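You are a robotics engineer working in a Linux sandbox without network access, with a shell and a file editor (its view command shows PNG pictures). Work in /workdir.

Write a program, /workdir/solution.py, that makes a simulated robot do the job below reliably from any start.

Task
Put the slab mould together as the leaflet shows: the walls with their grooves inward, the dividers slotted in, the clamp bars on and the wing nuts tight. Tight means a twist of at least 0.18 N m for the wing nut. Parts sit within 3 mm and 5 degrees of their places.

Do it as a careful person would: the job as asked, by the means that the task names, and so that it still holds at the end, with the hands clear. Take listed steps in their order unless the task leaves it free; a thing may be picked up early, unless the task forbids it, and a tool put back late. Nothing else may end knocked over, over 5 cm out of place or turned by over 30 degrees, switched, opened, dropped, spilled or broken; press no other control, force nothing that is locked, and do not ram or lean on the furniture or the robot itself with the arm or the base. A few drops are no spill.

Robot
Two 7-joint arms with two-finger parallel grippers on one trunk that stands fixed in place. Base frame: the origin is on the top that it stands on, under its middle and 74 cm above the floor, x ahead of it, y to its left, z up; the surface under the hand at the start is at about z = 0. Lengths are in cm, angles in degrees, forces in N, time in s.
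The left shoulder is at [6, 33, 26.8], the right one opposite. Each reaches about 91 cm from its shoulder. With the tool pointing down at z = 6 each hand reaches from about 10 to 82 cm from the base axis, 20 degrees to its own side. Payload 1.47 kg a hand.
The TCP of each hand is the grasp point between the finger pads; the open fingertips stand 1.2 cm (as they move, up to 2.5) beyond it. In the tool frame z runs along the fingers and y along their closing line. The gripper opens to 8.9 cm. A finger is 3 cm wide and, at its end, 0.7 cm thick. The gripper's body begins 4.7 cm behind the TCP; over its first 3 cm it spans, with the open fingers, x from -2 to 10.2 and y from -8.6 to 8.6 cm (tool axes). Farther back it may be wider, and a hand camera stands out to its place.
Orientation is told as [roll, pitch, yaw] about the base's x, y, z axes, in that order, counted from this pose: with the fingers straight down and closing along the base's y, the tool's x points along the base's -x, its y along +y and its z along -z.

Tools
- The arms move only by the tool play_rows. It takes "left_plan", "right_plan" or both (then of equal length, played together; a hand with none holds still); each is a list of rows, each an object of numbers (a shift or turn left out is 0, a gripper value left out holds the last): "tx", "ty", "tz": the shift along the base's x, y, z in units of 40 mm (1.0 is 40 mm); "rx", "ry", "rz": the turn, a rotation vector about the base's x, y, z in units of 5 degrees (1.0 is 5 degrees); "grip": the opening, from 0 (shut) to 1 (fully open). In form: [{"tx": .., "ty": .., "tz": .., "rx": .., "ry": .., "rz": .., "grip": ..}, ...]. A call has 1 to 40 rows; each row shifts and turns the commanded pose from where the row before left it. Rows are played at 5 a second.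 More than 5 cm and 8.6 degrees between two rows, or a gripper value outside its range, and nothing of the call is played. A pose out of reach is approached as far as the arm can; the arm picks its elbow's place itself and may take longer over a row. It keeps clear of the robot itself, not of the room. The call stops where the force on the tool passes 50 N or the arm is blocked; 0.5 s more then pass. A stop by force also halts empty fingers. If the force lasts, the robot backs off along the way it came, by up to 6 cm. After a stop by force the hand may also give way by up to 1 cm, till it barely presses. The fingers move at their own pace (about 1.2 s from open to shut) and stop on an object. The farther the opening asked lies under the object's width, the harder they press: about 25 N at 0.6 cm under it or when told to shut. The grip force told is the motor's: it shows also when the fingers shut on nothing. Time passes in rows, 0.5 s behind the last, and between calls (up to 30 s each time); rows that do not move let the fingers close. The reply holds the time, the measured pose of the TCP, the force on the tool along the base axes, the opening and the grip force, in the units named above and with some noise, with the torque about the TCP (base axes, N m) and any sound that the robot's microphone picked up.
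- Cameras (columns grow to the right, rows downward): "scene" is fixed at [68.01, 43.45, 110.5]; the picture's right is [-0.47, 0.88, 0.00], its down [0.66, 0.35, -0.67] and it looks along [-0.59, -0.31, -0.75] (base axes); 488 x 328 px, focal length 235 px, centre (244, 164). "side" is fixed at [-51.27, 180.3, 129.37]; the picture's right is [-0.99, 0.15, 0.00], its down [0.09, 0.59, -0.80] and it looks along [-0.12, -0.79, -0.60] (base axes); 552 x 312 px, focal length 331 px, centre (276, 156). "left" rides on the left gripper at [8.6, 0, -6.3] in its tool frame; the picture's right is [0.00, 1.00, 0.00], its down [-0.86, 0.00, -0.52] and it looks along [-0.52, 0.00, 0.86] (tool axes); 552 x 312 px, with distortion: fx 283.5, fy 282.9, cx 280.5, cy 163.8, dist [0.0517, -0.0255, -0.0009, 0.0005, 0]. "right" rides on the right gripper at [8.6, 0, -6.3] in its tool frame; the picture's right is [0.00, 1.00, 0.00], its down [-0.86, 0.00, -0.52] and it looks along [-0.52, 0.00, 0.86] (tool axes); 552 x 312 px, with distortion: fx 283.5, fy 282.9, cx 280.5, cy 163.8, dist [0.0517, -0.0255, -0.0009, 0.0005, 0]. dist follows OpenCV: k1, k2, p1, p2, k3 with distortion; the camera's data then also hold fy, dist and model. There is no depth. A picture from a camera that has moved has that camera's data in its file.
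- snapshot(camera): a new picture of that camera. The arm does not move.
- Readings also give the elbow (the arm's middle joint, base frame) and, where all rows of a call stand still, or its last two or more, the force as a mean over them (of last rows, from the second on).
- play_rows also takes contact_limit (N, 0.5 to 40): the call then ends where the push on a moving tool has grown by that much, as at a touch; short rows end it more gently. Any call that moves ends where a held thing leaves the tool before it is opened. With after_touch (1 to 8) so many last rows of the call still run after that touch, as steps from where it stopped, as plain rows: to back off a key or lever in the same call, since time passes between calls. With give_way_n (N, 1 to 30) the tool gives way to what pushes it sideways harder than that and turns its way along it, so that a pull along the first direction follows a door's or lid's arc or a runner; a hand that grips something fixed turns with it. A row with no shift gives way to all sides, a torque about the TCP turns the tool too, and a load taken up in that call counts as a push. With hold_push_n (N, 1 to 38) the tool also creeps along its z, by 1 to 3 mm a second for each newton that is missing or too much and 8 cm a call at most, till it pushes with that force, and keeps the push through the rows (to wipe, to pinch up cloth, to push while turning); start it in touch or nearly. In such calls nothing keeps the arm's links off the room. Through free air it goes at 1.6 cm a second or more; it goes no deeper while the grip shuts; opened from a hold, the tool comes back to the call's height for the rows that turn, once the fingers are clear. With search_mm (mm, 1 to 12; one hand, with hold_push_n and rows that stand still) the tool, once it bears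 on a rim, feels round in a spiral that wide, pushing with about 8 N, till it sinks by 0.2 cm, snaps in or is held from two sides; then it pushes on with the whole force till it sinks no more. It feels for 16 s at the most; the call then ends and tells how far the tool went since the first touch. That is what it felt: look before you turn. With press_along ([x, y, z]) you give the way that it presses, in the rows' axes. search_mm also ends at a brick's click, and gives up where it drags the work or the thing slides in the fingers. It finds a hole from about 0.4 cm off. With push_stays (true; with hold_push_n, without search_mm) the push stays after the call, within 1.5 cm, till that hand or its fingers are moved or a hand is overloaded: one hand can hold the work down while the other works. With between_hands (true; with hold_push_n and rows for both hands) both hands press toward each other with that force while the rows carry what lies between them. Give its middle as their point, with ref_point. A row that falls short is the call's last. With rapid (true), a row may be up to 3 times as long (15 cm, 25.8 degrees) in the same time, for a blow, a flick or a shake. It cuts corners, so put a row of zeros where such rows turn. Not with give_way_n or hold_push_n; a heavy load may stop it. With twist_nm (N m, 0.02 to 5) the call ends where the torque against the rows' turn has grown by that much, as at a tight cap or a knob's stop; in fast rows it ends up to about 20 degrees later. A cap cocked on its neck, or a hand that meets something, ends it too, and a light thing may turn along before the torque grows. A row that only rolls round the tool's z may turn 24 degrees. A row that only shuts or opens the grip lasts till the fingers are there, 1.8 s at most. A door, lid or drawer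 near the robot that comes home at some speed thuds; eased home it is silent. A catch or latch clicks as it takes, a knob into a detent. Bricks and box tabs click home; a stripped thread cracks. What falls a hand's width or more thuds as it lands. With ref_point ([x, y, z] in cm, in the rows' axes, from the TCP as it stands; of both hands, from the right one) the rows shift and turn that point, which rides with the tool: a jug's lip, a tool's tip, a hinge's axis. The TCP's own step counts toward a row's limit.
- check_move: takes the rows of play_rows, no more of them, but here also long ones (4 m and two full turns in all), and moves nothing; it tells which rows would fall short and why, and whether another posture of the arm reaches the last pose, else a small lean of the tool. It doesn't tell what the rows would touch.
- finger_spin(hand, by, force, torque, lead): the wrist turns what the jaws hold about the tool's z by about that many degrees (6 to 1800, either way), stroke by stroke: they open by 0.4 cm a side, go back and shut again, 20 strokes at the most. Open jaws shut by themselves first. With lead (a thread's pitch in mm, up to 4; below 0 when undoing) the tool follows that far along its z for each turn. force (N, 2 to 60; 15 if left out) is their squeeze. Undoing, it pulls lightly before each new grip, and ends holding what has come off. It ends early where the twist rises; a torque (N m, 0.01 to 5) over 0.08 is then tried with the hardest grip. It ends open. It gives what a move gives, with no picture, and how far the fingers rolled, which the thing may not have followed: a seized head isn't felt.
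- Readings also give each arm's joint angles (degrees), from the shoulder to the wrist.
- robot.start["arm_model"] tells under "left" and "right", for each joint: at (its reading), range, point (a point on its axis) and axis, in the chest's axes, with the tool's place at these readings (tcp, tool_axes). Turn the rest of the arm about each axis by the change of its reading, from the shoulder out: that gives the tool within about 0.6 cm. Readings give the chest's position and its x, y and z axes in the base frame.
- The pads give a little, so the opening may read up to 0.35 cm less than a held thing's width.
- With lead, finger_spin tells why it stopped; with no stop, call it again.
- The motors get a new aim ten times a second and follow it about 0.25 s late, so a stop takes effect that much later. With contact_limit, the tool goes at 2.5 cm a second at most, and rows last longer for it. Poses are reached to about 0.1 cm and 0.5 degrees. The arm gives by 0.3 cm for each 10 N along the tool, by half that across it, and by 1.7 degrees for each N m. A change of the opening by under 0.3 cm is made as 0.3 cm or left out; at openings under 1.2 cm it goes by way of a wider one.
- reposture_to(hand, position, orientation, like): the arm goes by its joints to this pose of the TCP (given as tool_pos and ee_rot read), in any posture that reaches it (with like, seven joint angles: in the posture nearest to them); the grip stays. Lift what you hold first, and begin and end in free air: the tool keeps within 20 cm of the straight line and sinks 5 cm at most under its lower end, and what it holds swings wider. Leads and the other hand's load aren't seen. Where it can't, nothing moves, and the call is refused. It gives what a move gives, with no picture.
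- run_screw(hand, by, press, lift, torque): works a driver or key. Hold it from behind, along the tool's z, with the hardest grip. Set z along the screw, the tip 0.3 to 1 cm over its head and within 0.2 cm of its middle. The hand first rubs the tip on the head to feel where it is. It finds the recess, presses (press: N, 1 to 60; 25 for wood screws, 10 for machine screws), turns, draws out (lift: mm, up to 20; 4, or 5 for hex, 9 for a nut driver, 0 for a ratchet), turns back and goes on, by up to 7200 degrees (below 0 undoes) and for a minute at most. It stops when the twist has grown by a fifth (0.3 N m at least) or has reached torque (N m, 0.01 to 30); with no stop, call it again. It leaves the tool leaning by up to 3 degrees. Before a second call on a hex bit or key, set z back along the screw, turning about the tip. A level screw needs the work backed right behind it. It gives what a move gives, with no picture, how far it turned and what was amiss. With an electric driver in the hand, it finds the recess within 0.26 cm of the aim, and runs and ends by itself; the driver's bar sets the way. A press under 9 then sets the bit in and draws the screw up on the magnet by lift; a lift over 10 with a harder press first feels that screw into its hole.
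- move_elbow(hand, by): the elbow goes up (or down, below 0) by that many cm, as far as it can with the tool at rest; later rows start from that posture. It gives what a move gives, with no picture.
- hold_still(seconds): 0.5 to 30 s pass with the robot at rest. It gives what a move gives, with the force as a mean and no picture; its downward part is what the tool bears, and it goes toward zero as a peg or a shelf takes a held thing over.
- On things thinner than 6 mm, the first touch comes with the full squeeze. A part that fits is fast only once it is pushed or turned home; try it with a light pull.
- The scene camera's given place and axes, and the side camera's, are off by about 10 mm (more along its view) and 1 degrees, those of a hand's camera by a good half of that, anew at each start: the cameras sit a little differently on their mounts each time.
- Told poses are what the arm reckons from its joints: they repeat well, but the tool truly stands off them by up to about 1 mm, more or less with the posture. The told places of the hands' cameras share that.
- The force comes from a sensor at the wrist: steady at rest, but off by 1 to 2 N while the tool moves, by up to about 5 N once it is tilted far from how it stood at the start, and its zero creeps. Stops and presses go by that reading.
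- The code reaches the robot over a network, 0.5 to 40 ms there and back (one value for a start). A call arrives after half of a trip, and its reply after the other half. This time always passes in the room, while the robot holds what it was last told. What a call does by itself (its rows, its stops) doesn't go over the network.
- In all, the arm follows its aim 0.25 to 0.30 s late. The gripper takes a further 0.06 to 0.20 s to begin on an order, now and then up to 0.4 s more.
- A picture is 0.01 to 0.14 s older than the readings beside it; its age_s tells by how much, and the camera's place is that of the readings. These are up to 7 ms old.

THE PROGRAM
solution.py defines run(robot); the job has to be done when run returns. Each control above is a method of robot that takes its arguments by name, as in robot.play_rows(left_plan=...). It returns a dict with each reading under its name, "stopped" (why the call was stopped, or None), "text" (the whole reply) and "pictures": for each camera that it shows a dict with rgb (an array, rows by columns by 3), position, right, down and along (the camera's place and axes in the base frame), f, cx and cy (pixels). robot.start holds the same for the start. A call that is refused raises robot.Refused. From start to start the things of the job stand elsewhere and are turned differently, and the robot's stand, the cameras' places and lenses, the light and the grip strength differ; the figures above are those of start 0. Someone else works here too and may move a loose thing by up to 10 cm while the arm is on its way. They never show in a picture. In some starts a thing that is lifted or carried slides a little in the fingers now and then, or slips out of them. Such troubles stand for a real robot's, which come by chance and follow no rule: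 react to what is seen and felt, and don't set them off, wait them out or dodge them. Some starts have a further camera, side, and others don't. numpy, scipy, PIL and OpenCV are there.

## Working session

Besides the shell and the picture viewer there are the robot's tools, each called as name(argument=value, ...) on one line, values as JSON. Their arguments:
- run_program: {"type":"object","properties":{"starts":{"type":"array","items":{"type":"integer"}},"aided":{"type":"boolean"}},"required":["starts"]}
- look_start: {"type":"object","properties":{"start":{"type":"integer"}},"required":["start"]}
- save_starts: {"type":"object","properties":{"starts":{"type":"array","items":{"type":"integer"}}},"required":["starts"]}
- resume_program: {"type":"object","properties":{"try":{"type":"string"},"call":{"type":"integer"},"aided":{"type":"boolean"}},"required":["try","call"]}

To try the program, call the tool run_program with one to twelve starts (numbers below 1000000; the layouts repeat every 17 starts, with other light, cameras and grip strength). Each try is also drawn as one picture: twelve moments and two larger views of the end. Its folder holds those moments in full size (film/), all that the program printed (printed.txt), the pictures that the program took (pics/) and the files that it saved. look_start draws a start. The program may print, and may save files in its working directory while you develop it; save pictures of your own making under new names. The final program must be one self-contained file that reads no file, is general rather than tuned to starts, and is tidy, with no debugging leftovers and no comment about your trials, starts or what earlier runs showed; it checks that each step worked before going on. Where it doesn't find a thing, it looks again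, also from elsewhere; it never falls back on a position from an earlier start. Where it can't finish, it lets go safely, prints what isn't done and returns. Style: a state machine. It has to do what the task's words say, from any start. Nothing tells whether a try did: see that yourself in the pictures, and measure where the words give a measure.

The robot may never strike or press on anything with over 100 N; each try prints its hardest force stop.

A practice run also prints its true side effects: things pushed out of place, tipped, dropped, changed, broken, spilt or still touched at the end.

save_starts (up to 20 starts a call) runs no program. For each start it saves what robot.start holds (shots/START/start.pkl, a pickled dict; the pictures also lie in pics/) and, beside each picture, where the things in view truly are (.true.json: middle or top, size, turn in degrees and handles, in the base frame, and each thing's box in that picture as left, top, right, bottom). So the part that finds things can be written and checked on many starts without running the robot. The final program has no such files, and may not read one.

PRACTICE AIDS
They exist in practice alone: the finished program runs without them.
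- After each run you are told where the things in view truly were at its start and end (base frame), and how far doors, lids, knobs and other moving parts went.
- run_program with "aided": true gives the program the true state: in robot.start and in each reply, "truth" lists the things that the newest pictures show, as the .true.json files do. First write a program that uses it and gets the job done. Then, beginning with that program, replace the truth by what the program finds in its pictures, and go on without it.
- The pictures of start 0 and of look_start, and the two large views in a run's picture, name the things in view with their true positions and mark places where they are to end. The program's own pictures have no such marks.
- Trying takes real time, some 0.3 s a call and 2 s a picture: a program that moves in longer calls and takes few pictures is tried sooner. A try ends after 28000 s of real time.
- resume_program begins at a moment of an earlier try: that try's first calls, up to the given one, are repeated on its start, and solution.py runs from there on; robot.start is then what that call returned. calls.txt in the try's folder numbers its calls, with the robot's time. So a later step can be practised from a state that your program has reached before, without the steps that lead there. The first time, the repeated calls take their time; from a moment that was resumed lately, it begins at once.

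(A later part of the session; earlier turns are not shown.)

```bash
cd /workdir && cat src/d_parts.py src/f_strays.py
```

```text
# ---------------------------------------------------------------- the parts

PLATE_TOP = 2.0
FLOOR_TOP = 2.6
RIM = 7.0
STUD_TOP = 9.4
THREAD_TOP = 8.8
THREAD_PITCH = 0.1
STUDS = [(x, y) for x in (9.0, -9.0) for y in (11.0, -11.0)]
RAIL_AT, RAIL_WIDTH = 9.845, 0.76
HOLDER_TOP = 0.8
GROOVE_DEPTH = 0.4
CELL = 2.87

# Mixes of red, green and blue in which a top face is brighter than what lies beside it.
WHITE_TINT = np.array([0.0, 0.3, 1.0])
WOOD_TINT = np.array([1.0, 0.0, -0.6])
BLUE_TINT = np.array([-1.2, 1.0, 0.7])
RED_TINT = np.array([1.0, -1.0, 0.0])


def sides_of(corners):
    return zip(corners, corners[1:] + corners[:1])


def rectangle(x0, x1, y0, y1):
    return [(x0, y0), (x1, y0), (x1, y1), (x0, y1)]


class Outline:
    """Points along the edges of faces that are level in a frame.

    Each face is (corners anticlockwise, z, depth of its flank, tint, radius of its edges).
    The gaps are points at which a groove or a slot breaks the faces.
    """

    def __init__(self, faces, frame=Pose(), gaps=()):
        samples = []
        for corners, z, *looks in faces:
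            for start, end in sides_of(corners):
                start, end = frame(np.r_[start, z]), frame(np.r_[end, z])
                length, along = np.linalg.norm(end - start), unit(end - start)
                count = max(1, round(length / (0.06 if length < 1.5 else 0.15 if length < 3 else 0.25)))
                for at in (np.arange(count) + 0.5) * length / count:
                    samples.append((start + at * along, along, min(at, length - at), *looks))
        self.points, self.along, self.inset, self.depth, self.tint, self.radius = map(np.array, zip(*samples))
        self.normal = frame.R[:, 2]
        self.gaps = frame(np.reshape(gaps, (-1, 3)))
        self.outward = np.cross(self.along, self.normal)

    def seen_from(self, eye):
        """Where the rounded edges show to an eye."""
        rays = eye - self.points
        angle = np.minimum(np.arctan2(rays @ self.normal, -(rays * self.outward).sum(1)), 1.15)[:, None]
        return self.points - self.radius[:, None] * ((1 - np.sin(angle)) * self.outward
                                                     + (1 - np.cos(angle)) * self.normal)


def prism(loops, thickness, tint, frame, gaps=(), radius=0.07):
    """Outlines of the four long sides of a flat shape, whose loops lie in a frame's middle plane."""
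    half, outlines = max(y for _, y in loops[0]), []
    for _ in range(2):
        outlines.append(Outline([(loop, thickness / 2, thickness, tint, radius) for loop in loops], frame,
                                [(x, y, thickness / 2) for x, y in gaps]))
        runs = [rectangle(end[0], start[0], -thickness / 2, thickness / 2)
                for start, end in sides_of(loops[0]) if start[1] == end[1] == half]
        outlines.append(Outline([(run, half, 2 * half, tint, radius) for run in runs], frame @ Pose(R=spin(-90 * X)),
                                [(x, share * thickness, half) for x, y in gaps if y > 0 for share in (-0.2, 0.2)]))
        loops = [[(x, -y) for x, y in loop[::-1]] for loop in loops]
        gaps = [(x, -y) for x, y in gaps]
        frame = frame @ Pose(R=spin(180 * X))
    return outlines


def notched(length, width, thickness, notches, depth, tint, frame):
    """Outlines of a block with notches, given as (place, width), in its +y side."""
    top = width / 2
    corners = [(-length / 2, top), (-length / 2, -top), (length / 2, -top), (length / 2, top)]
    for place, gap in sorted(notches, reverse=True):
        high, low = place + gap / 2, place - gap / 2
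        corners += [(high, top), (high, top - depth), (low, top - depth), (low, top)]
    gaps = [(place, top - share * depth) for place, _ in notches for share in (0.4, 0.6)]
    return prism([corners], thickness, tint, frame, gaps)


class Kind:
    """The shape of a part: x along its length, z up, the origin in the middle of its foot."""

    def __init__(self, name, size, outlines, half_turns=(), boxes=None, grooves=()):
        self.name, self.outlines, self.grooves = name, outlines, grooves
        self.size = np.array(size, float)
        self.length, self.width, self.height = size
        self.middle = self.height / 2 * Z
        self.boxes = boxes or Boxes(self.middle, np.eye(3), self.size / 2)
        self.symmetries = [Pose()] + [Pose().turned(180 * axis, self.middle) for axis in half_turns]


def wall(name, length, grooves):
    """A wall whose grooves face its +y."""
    outlines = notched(length, 1.2, 5.0, grooves, GROOVE_DEPTH, WOOD_TINT, Pose(2.5 * Z))
    return Kind(name, (length, 1.2, 5.0), outlines, [Y],
                grooves=[(place, 0.6 - GROOVE_DEPTH, 0) for place, _ in grooves])


def divider(name, length, slots, slots_face):
    frame = Pose(2.2 * Z, spin(90 * slots_face * X))
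    outlines = notched(length, 4.4, 0.4, [(place, 0.52) for place in slots], 2.2, BLUE_TINT, frame)
    return Kind(name, (length, 0.4, 4.4), outlines, [Z])


def clamp_bar():
    holes = [[(x + 0.39 * math.cos(a), -0.39 * math.sin(a)) for a in np.arange(12) * math.pi / 6] for x in (-11, 11)]
    shape = rectangle(-12.2, 12.2, -1.1, 1.1)
    return Kind("clamp bar", (24.4, 2.2, 1.2), prism([shape] + holes, 1.2, RED_TINT, Pose(0.6 * Z)), [X, Y, Z])


def wing_nut():
    boxes = Boxes.spanning((-0.8, 0.8, -0.75, 0.75, 0, 1.1), (-1.77, 1.77, -0.18, 0.18, 0.5, 2.1))
    return Kind("wing nut", (3.54, 0.37, 2.1), [], [Z], boxes)


def nut_pieces():
    """Corners of a wing nut's hub and of its two wings."""
    wing = [(0.75, 0.3), (1.2, 0.3), (1.72, 0.62), (1.76, 1.85), (1.5, 2.1), (1.0, 2.1), (0.85, 1.9), (0.6, 1.1)]
    hub = [radius * direction(angle) + z * Z for radius, z in ((0.87, 0), (0.6, 1.1)) for angle in range(0, 360, 45)]
    return np.array([hub] + [[(side * x, y, z) for x, z in wing for y in (0.16, -0.16)] for side in (1, -1)])


def mould_base():
    ledges = [(-7.475, 7.475, y - RAIL_WIDTH / 2, y + RAIL_WIDTH / 2) for y in (-RAIL_AT, RAIL_AT)]
    ledges += [(x - 0.44, x + 0.44, y - 0.98, y + 0.98) for x in (-11.315, 11.315) for y in (-8.8, 8.8)]
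    levels = [((-12.165, 12.165, -12.36, 12.36), 0.0, PLATE_TOP, WOOD_TINT, 0.15),
              ((-8.345, 8.345, -8.145, 8.145), PLATE_TOP, FLOOR_TOP, WHITE_TINT, 0.07)]
    levels += [(ledge, PLATE_TOP, PLATE_TOP + 0.8, WOOD_TINT, 0.07) for ledge in ledges]
    spans = [span + (low, high) for span, low, high, _, _ in levels]
    spans += [(x - 0.3, x + 0.3, y - 0.3, y + 0.3, PLATE_TOP, STUD_TOP) for x, y in STUDS]
    faces = [(rectangle(*span), high, high - low, tint, radius) for span, low, high, tint, radius in levels]
    return Kind("base", (24.4, 24.8, PLATE_TOP), [Outline(faces)], [Z], Boxes.spanning(*spans))


BASE = mould_base()
LONG_WALL = wall("long wall", 21.6, [(-9.0, 1.32), (-CELL, 0.52), (CELL, 0.52), (9.0, 1.32)])
SHORT_WALL = wall("short wall", 17.08, [(0.0, 0.52)])
TWO_SLOT = divider("two-slot divider", 17.48, [-CELL, CELL], 1)
ONE_SLOT = divider("one-slot divider", 17.08, [0.0], -1)
BAR = clamp_bar()
NUT = wing_nut()
NUT_PIECES = nut_pieces()


class Thing:
    """A part, where it is, and the views in which it was found there."""

    def __init__(self, kind, pose):
        self.kind, self.pose = kind, pose
        self.views = []

    def relabel(self, axes=np.diag(Z)):
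        """Of the poses that look the same, takes the one nearest to given axes, or else the most upright one."""
        poses = [self.pose @ symmetry for symmetry in self.kind.symmetries]
        self.pose = max(poses, key=lambda pose: round((pose.R * axes).sum(), 3))

    @property
    def stance(self):
        """The level frame in the part's middle."""
        return flat(*self.middle, self.pose.yaw)

    @property
    def boxes(self):
        return self.kind.boxes.placed(self.pose)

    @property
    def middle(self):
        return self.pose(self.kind.middle)

    def outline(self, eye=None):
        """The outline of the side that faces up, and toward an eye if there is one."""
        facing = Z if eye is None else Z + unit(eye - self.middle)
        return max(self.kind.outlines, key=lambda outline: facing @ self.pose.R @ outline.normal)


# ---------------------------------------------------------------- finding parts that have fallen or been moved

def anneal(score, start, spread, rounds=12, count=300):
    """The best pose near a start by a narrowing random search; the spread holds 3 shifts and 3 turns."""
    chance = np.random.default_rng(0)
    mean, root = np.zeros(6), np.diag(np.array(spread, float))
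    for _ in range(rounds):
        steps = mean + chance.standard_normal((count, 6)) @ root.T
        steps[0] = mean
        turns = Rotation.from_rotvec(steps[:, 3:], degrees=True).as_matrix()
        scores = score(start(steps[:, :3]), start.R @ turns)
        elite = steps[np.argsort(-scores)[:count // 10]]
        root = np.linalg.cholesky(0.7 * np.cov(elite.T) + 0.3 * root @ root.T + 1e-8 * np.eye(6))
        mean = elite.mean(0)
    return scores.max(), start @ Pose(mean[:3], spin(mean[3:]))


def face_scorer(views, kind, width, depth, blur):
    """Scores poses of a part's middle by how much its upper face, so wide, outshines what lies around it."""
    feature, inset = tinted(kind.outlines[0].tint[0]), min(2 * blur, width / 2)
    images = [cv2.GaussianBlur(feature(view.colours()), (0, 0), 6 * blur) for view in views]
    masks = [view.free_mask() for view in views]
    edge = [(x, side * width / 2, 0, side) for x in np.linspace(-0.45, 0.45, 9) * kind.length for side in (1, -1)]
    edge += [(side * kind.length / 2, y * width, side, 0) for y in (-0.25, 0, 0.25) for side in (1, -1)]
    edge, outward = (np.c_[half, np.zeros(len(edge))] for half in np.hsplit(np.array(edge), 2))
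    probes = np.r_[edge - inset * outward, edge + 2 * blur * outward] + depth / 2 * Z

    def score(centres, axes):
        points = centres[:, None] + probes @ axes.transpose(0, 2, 1)
        total = weight = 0.0
        for view, image, mask in zip(views, images, masks):
            pixels = view.project(points)
            inside, outside = np.hsplit(sample(image, pixels), 2)
            free = np.minimum(*np.hsplit(sample(mask, pixels), 2))
            total, weight = total + free * np.tanh((inside - outside) / 0.3), weight + free
        return (total / (weight + 1)).mean(1)
    return score


ANYHOW = (1.0, 1.0, 1.0, 15.0, 6.0, 4.0)


def fit_anyhow(views, kind, pose, scenery):
    """The fit of a part that may lie in any way, from a pose near it."""
    thing = Thing(kind, pose)
    fit(views, [Group([thing], ANYHOW, pose.backed(-kind.height / 2))], scenery)
    thing = right_way_round(views, thing, [kind], [X, Y, Z], scenery)
    group = Group([thing], ANYHOW, thing.pose.backed(-kind.height / 2))
    fit(views, [group], scenery, reaches=FINE)
    return group


def find_stray(views, kind, point, radius, scenery, fixtures, targets):
    """A list of one part that is not yet among the scenery, however it lies near a point or sits in a target; or none."""
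    blockers = joined(thing.boxes for thing in scenery) + BENCH
    feature, trials = tinted(kind.outlines[0].tint[0]), []
    plans = [TopView(views, feature, flat(*point[:2], height), (radius + 12,) * 2, 0.2) for height in np.arange(1, 13, 1.6)]
    seats = [target.backed(-kind.height / 2) for target in targets]
    for quarter, width, depth in ((0, kind.width, kind.height), (90, kind.height, kind.width)):
        seeds = [seed for plan in plans
                 for seed in plan.search(strip_pattern(kind.length, 0.85 * width), np.arange(0, 180, 3), 4)]
        seeds = [pose.backed(depth / 2) for _, pose in sorted(seeds, key=lambda seed: -seed[0])]
        seeds = [pose for pose in seeds if all(np.linalg.norm((pose.p - thing.middle)[:2]) > 1 for thing in scenery[1:])]
        rough, fine = (face_scorer(views, kind, width, depth, blur) for blur in (0.4, 0.2))
        seeds = [anneal(rough, seed, (1.0, 0.6, 1.0, 20 if width > 2 else 3, 7, 3), 7, 200)[1] for seed in seeds[:10]]
        for seed in seeds + ([] if quarter else seats):
            score, pose = anneal(fine, seed, (0.3, 0.2, 0.3, 8 if width > 2 else 3, 2, 1), 6, 150)
            trials.append((score, (pose @ Pose(R=spin(quarter * X))).backed(kind.height / 2)))
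    fits = [(score, fit_anyhow(views, kind, pose, scenery)) for score, pose in sorted(trials, key=lambda trial: -trial[0])[:6]]
    score, best = max(fits, key=lambda each: each[1].quality)
    if 0.45 < best.quality < 0.9:  # only some edges agree, so the part may lie rolled about one of them
        pose, edges = best.things[0].pose, best.things[0].boxes.corners()[0, :4]
        fits += [(score, fit_anyhow(views, kind, pose.turned(roll * pose.R[:, 0], edge), scenery))
                 for edge in edges for roll in (14, -14)]
    found = []
    for score, group in fits:
        thing = group.things[0]
        seated = any(np.all(np.abs(seat.local(thing.middle)) < (1.0, 0.6, 5.0)) for seat in seats)
        overlap = 1.1 if min(group.quality, group.ends_quality) > 0.7 else 0.35  # it may have pushed its neighbour
        resting = blockers.distance(thing.boxes) > -overlap and (blockers + fixtures).distance(thing.boxes) < 1.3
        log('   stray %.2f q %.2f %.2f gap %.2f' % (score, group.quality, group.ends_quality, blockers.distance(thing.boxes)), seated, resting, thing.middle, thing.pose.R[2], group.spread)
        placed = seated or resting and group.spread[:3].max() < 0.4
        if group.found and placed and notch_evidence(views, thing, scenery) > 0.07:
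            thing.views = views
            found.append((score + group.quality, thing))
    return [thing for _, thing in sorted(found, key=lambda each: -each[0])[:1]]


# ---------------------------------------------------------------- following a part whose pose is nearly known

def refit(thing, views, doubt, frame, scenery=()):
    """Moves a part to where the views show it, by the doubt in a frame; tells whether they do.

    The end of a long part has several edges, so other places along its length are tried too; they must fit clearly better.
    """
    others = [other for other in scenery if other is not thing]
    if thing.kind is NUT:
        sight = NutSight(views, thing.middle, joined(other.boxes for other in others))
        if not sight.views:
            return False
        pose = sight.adjust(thing.pose, doubt, frame)
        found = sight.quality(pose) > 0.5
        log('   refit nut q %.2f' % sight.quality(pose), len(sight.views), thing.pose.gap(pose))
    else:
        count, trials = min(4, int(10 * doubt[0])), []
        for shift in 0.2 * np.arange(-count, count + 1):
            group = Group([Thing(thing.kind, thing.pose @ Pose(shift * X))], doubt, frame)
            fit(views, [group], others, reaches=COARSE[bool(shift):])
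            trials.append((group.quality + group.ends_quality - 0.25 * bool(shift), group))
        group = max(trials, key=lambda trial: trial[0])[1]
        pose, found = group.things[0].pose, group.found
        log('   refit q %.2f %.2f' % (group.quality, group.ends_quality), group.seen, thing.pose.local(pose.p), group.total, group.spread)
    if found:
        thing.pose = pose
    return found


def relocate(thing, view, scenery):
    """Takes a close view of a resting part into account; tells whether the part is still there."""
    if thing.kind is NUT:
        sight = NutSight([view] + thing.views, thing.middle, joined(t.boxes for t in scenery if t is not thing))
        if len(sight.views) > 1:
            before, thing.pose = thing.pose, sight.locate(thing.middle, 0.3)[1].pose
            thing.relabel(before.R)
    return refit(thing, [view], (1, 1, 0.03, 0, 0, 3), thing.stance, scenery)
```

```bash
cd /workdir && cat devlog.py drop.py dryall.sh; ls runs | tail -20
```

```text
# ================= dev only
import pickle, time
np.set_printoptions(precision=3,suppress=True,linewidth=200)
OUT=open('out.txt','w')
def log(*a): print(*a,file=OUT,flush=True)
def st(tag,a): log(tag,a.hand,a.pose.p,a.read('ee_rot'),a.read('joint angles'),'F',a.read('contact_force'),'T',a.read('wrist_torque'),'w',a.opening,a.read('grasp_force'))
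SHOTS=[]; TAG=['']
_view=Room.view
def _v(self,arm):
    v=_view(self,arm); r=arm.link.reading
    SHOTS.append(dict(hand=arm.hand,tag=TAG[0],picture=r['pictures'][arm.hand],reading={k:x for k,x in r.items() if k not in('pictures','text')})); v.number=len(SHOTS)-1
    return v
Room.view=_v
_ti=Trouble.__init__
def _t(self,*a): log('   TROUBLE',*a); Exception.__init__(self,*a)
Trouble.__init__=_t
_rep=Arm.reposture
def _r(self,goal): log('   reposture',self.hand,self.read('joint angles')); _rep(self,goal)
Arm.reposture=_r
def dump(robot): pickle.dump(dict(shots=SHOTS,start={k:v for k,v in robot.start.items() if k!='pictures'}),open('shots.pkl','wb'))
_arr=Arm.follow
def _a(self,path,step=3.0):
    j=self.read('joint angles'); goal=path[-1]
    try: _arr(self,path,step)
    except Trouble:
        log('     from',j,'goal',goal.p,self.chain.solve(goal,True)); st('     at',self); log('     ',said(self.link.reading['text'])); raise
Arm.follow=_a
import io, base64, zlib
CALLS=[0]
_call=Link.call
def _c(self,name,**k):
    r=_call(self,name,**k); CALLS[0]+=1; return r
Link.call=_c
def _named():
    d={k:v for k,v in globals().items() if isinstance(v,(type,Kind)) and getattr(v,'__module__','')==Kind.__module__}
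    return d
class _P(pickle.Pickler):
    def persistent_id(s,o):
        if isinstance(o,Link): return 'link'
        if isinstance(o,View): return 'view'
        return s.names.get(id(o))
def save_state(job,state):
    f=io.BytesIO(); p=_P(f); p.names={id(v):k for k,v in _named().items()}; job.reading={k:x for k,x in job.arms[0].link.reading.items() if k not in('pictures','text','truth')}; p.dump((job,state.__name__))
    STATES[CALLS[0]]=base64.b64encode(zlib.compress(f.getvalue())).decode()
STATES={}
def load_state(robot,text):
    link=Link(robot)
    class U(pickle.Unpickler):
        def persistent_load(s,k): return link if k=='link' else None if k=='view' else globals()[k]
    job,name=U(io.BytesIO(zlib.decompress(base64.b64decode(text)))).load()
    job.views=[]
    return job,getattr(job,name)
def dump(robot):
    pickle.dump(dict(shots=SHOTS,start={k:v for k,v in robot.start.items() if k!='pictures'}),open('shots.pkl','wb'))
    pickle.dump(STATES,open('states.pkl','wb'))
RESUME=None
JOB=[None]
def STOP(job,state): return False
_ls=load_state
def load_state(robot,text):
    job,state=_ls(robot,text)
    for t in job.room.things+([job.plan.thing] if job.plan else []): t.views=[v for v in t.views if v]
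    upgrade(job)
    return job,state
def said(t): return ' | '.join(l for l in t.split('\n') if not l.startswith(('left_','right_','chest','clock')) and 'joints allow' not in l)[:400]

def upgrade(job):
    room=job.room
    room.__dict__.setdefault('chance',np.random.default_rng(0)); room.__dict__.setdefault('cautious',True)
    for a in job.arms: a.__dict__.setdefault('balked',False); a.__dict__.setdefault('wary',False); c=functools.partial(Boxes.column,*a.chain.shoulder[:2]); a.stem=c(6.4,0,1.5)+c(5,0,33)
    m=room.mould
    if m:
        m.__dict__.setdefault('untried',[m.steps[-1][c] for c in (0,3,1,2)]*2)
        for p in m.places: p.home=THREAD_TOP if p.kind is NUT else p.pose.p[2]
    job.__dict__.setdefault('unchecked',False)
    if job.plan: job.plan.__dict__.setdefault('misses',0); job.plan.__dict__.setdefault('push',None)
    if m:
        for p,q in zip(m.places,[q for s in leaflet_steps() for q in s]): p.rests=q.rests
    if 'other_work' not in room.__dict__:
        f=room.fixtures; foot=Pose(f.centres[2],f.axes[2])@Pose((0,-29.75,-75))
        room.fixtures=leaflet_boxes(foot)+wall_boxes(foot)+Boxes(f.centres[3:],f.axes[3:],f.halves[3:]); room.other_work=leaflet_boxes(foot,36,120)
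        parts=[t for t in room.loose if t.kind in (ONE_SLOT,TWO_SLOT)]
        if parts: room.other_work+=Holder(parts,job.bench,21.5,1.75).beyond

# dev only: lets each kind of part fall once just after it has been lifted
_T0=time.time()
DROPPED=set(); _RNG=np.random.default_rng(int(time.time()*1000)%100000)
DROP_KINDS=(LONG_WALL,SHORT_WALL,TWO_SLOT,ONE_SLOT,BAR)
def STOP(job,state): return time.time()-_T0>6000 or job.all_setbacks>25 or state==job.choose and all(p.thing for p in job.mould.steps[4])
_pick=Job.pick_up
def pick_up(self):
    nxt=_pick(self); arm=self.hold.arm; kind=arm.held.kind
    if kind in DROP_KINDS and kind not in DROPPED:
        DROPPED.add(kind)
        side=_RNG.choice([-1,1])*_RNG.uniform(0.4,1.2); P=arm.pose
        arm.line(P.moved(side*P.R[:,1]-_RNG.uniform(0,2.5)*Z).turned(_RNG.normal()*4*P.R[:,0]+_RNG.normal()*2*Z))
        arm.set_opening(arm.opening+2); arm.play([row()]*4)
        log('  DROPPED',kind.name,side)
        raise Missing(f"the {kind.name} was let fall for practice",kind,arm.pose.p)
    return nxt
Job.pick_up=pick_up
_find=Job.find
def find(self,views,kind,point,radius):
    T=[t for t in self.arms[0].link.reading.get('truth',[]) if t['name']==kind.name]
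    log('  truth',[(np.round(t['centre'],1).tolist(),t.get('yaw'),t.get('tilt')) for t in T])
    return _find(self,views,kind,point,radius)
Job.find=find
#!/bin/bash
cd /workdir; L=${@:-$(seq 0 16)}
export OMP_NUM_THREADS=1 OPENBLAS_NUM_THREADS=1
echo $L | tr ' ' '\n' | xargs -P2 -I{} sh -c 'python dry.py {} > tmp/dry{}.txt 2>&1'
for n in $L; do grep -v "put together" tmp/dry$n.txt | tail -12 | cut -c1-260; done
029_start45
029_start46
029_start47
029_start48
029_start49
029_start50
030_start49
031_start49
032_start52
032_start53
032_start55
032_start56
032_start59
032_start60
032_start61
032_start62
032_start63
032_start64
032_start65
032_start67
```

```bash
cd /workdir && cp -r src tmp/src_before_033b && python - <<'E'
import glob,re
for f in sorted(glob.glob('runs/03[0-2]_*/out.txt')+glob.glob('runs/029_*/out.txt')):
    kind=None; seq=[]; out=[]
    for l in open(f):
        if l.startswith('  plan'): kind=l.split('[')[0][7:].strip()
        if kind=='wing nut':
            if l.startswith('== seat'): seq=[]; out.append(seq)
            m=re.match(r'\s+at (-?[\d.]+) ',l)
            if m and out: seq.append('a'+m.group(1))
            m=re.match(r'\s+pressed \[.*?\] (-?[\d.]+) ',l)
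            if m and out: seq.append('P'+m.group(1))
    print(f.split('/')[1],' | '.join(' '.join(s[-9:]) for s in out))
E
```

```text
029_start35 
029_start38 
029_start39 
029_start42 a-0.28 a-0.21 a-0.06 a-0.07 a-0.05 a-0.44 P-0.08
029_start43 
029_start44 
029_start45 
029_start46 
029_start47 
029_start48 
029_start49 
029_start50 
030_start49 
031_start49 
032_start52 a-0.58 P0.02 | a-0.54 P0.05 | a-0.49 P-0.02 | a-0.47 P0.01
032_start53 a-0.55 P-0.01 | a-0.14 a0.01 a-0.06 a-0.5 P-0.0 | a0.0 a0.12 a0.1 a-0.47 P0.13 | a0.13 a-0.38 P0.22 P0.27 P0.23 P0.27 P0.24 P0.27 P0.22 | a-0.54 P0.05
032_start55 a-0.48 P-0.04 | a-0.02 a-0.03 a-0.01 a0.01 a-0.0 a0.01 a-0.01 a-0.51 P-0.03 | a0.02 a-0.16 a0.09 a0.08 a0.09 a-0.03 a-0.56 P0.04 | a-0.03 a0.03 a0.07 a0.08 a0.01 a-0.55 P0.05
032_start56 a-0.33 P0.04 | a-0.12 a0.04 a0.03 a0.04 a0.03 a-0.04 a-0.14 a-0.5 P-0.01 | a-0.01 a-0.01 a-0.4 P0.06 | a-0.18 a-0.56 P-0.05
032_start59 a-0.47 P-0.02 | a-0.49 P-0.0 | a-0.44 P-0.07 | a-0.59 P0.01
032_start60 a-0.13 a-0.09 a-0.46 P0.0 | a-0.14 a-0.0 a-0.04 a-0.45 P-0.0 | a0.05 a0.03 a0.03 a0.04 a0.02 a0.04 a0.05 a-0.49 P-0.01 | a-0.14 a-0.04 a-0.17 a-0.42 P-0.03
032_start61 a0.09 a-0.34 P0.26 P0.26 P0.29 P0.27 P0.27 P0.31 P0.26 | a0.22 a0.22 a0.22 a0.22 a0.2 a0.23 a0.06 a0.21 a0.21 | a-0.43 P-0.07 | a-0.24 a-0.12 a-0.05 a-0.16 a-0.36 P-0.07 | a-0.27 a-0.29 a-0.15 a-0.14 a-0.14 a-0.31 P-0.19 | a-0.29 a-0.1 a-0.18 a-0.58 P-0.14
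032_start62 a-0.46 P-0.03 | a-0.15 a-0.07 a-0.07 a-0.1 a-0.32 P-0.03 | a0.18 a-0.34 P0.26 P0.3 P0.29 P0.28 P0.26 P0.26 P0.27 | a-0.07 a0.03 a0.02 a0.03 a-0.0 a-0.1 a0.02 a-0.05 a0.02 | a-0.47 P-0.02
032_start63 
032_start64 
032_start65 a-0.5 P-0.05 | a-0.45 P0.01 | a-0.1 a-0.0 a-0.02 a-0.02 a-0.18 a-0.42 P-0.07 | a-0.09 a0.02 a0.11 a0.08 a0.01 a-0.38 P0.05
032_start67 a-0.12 a-0.02 a0.03 a-0.04 a-0.48 P-0.01 | a-0.41 P0.15 | a-0.22 a-0.07 a-0.19 a-0.47 P-0.05
```

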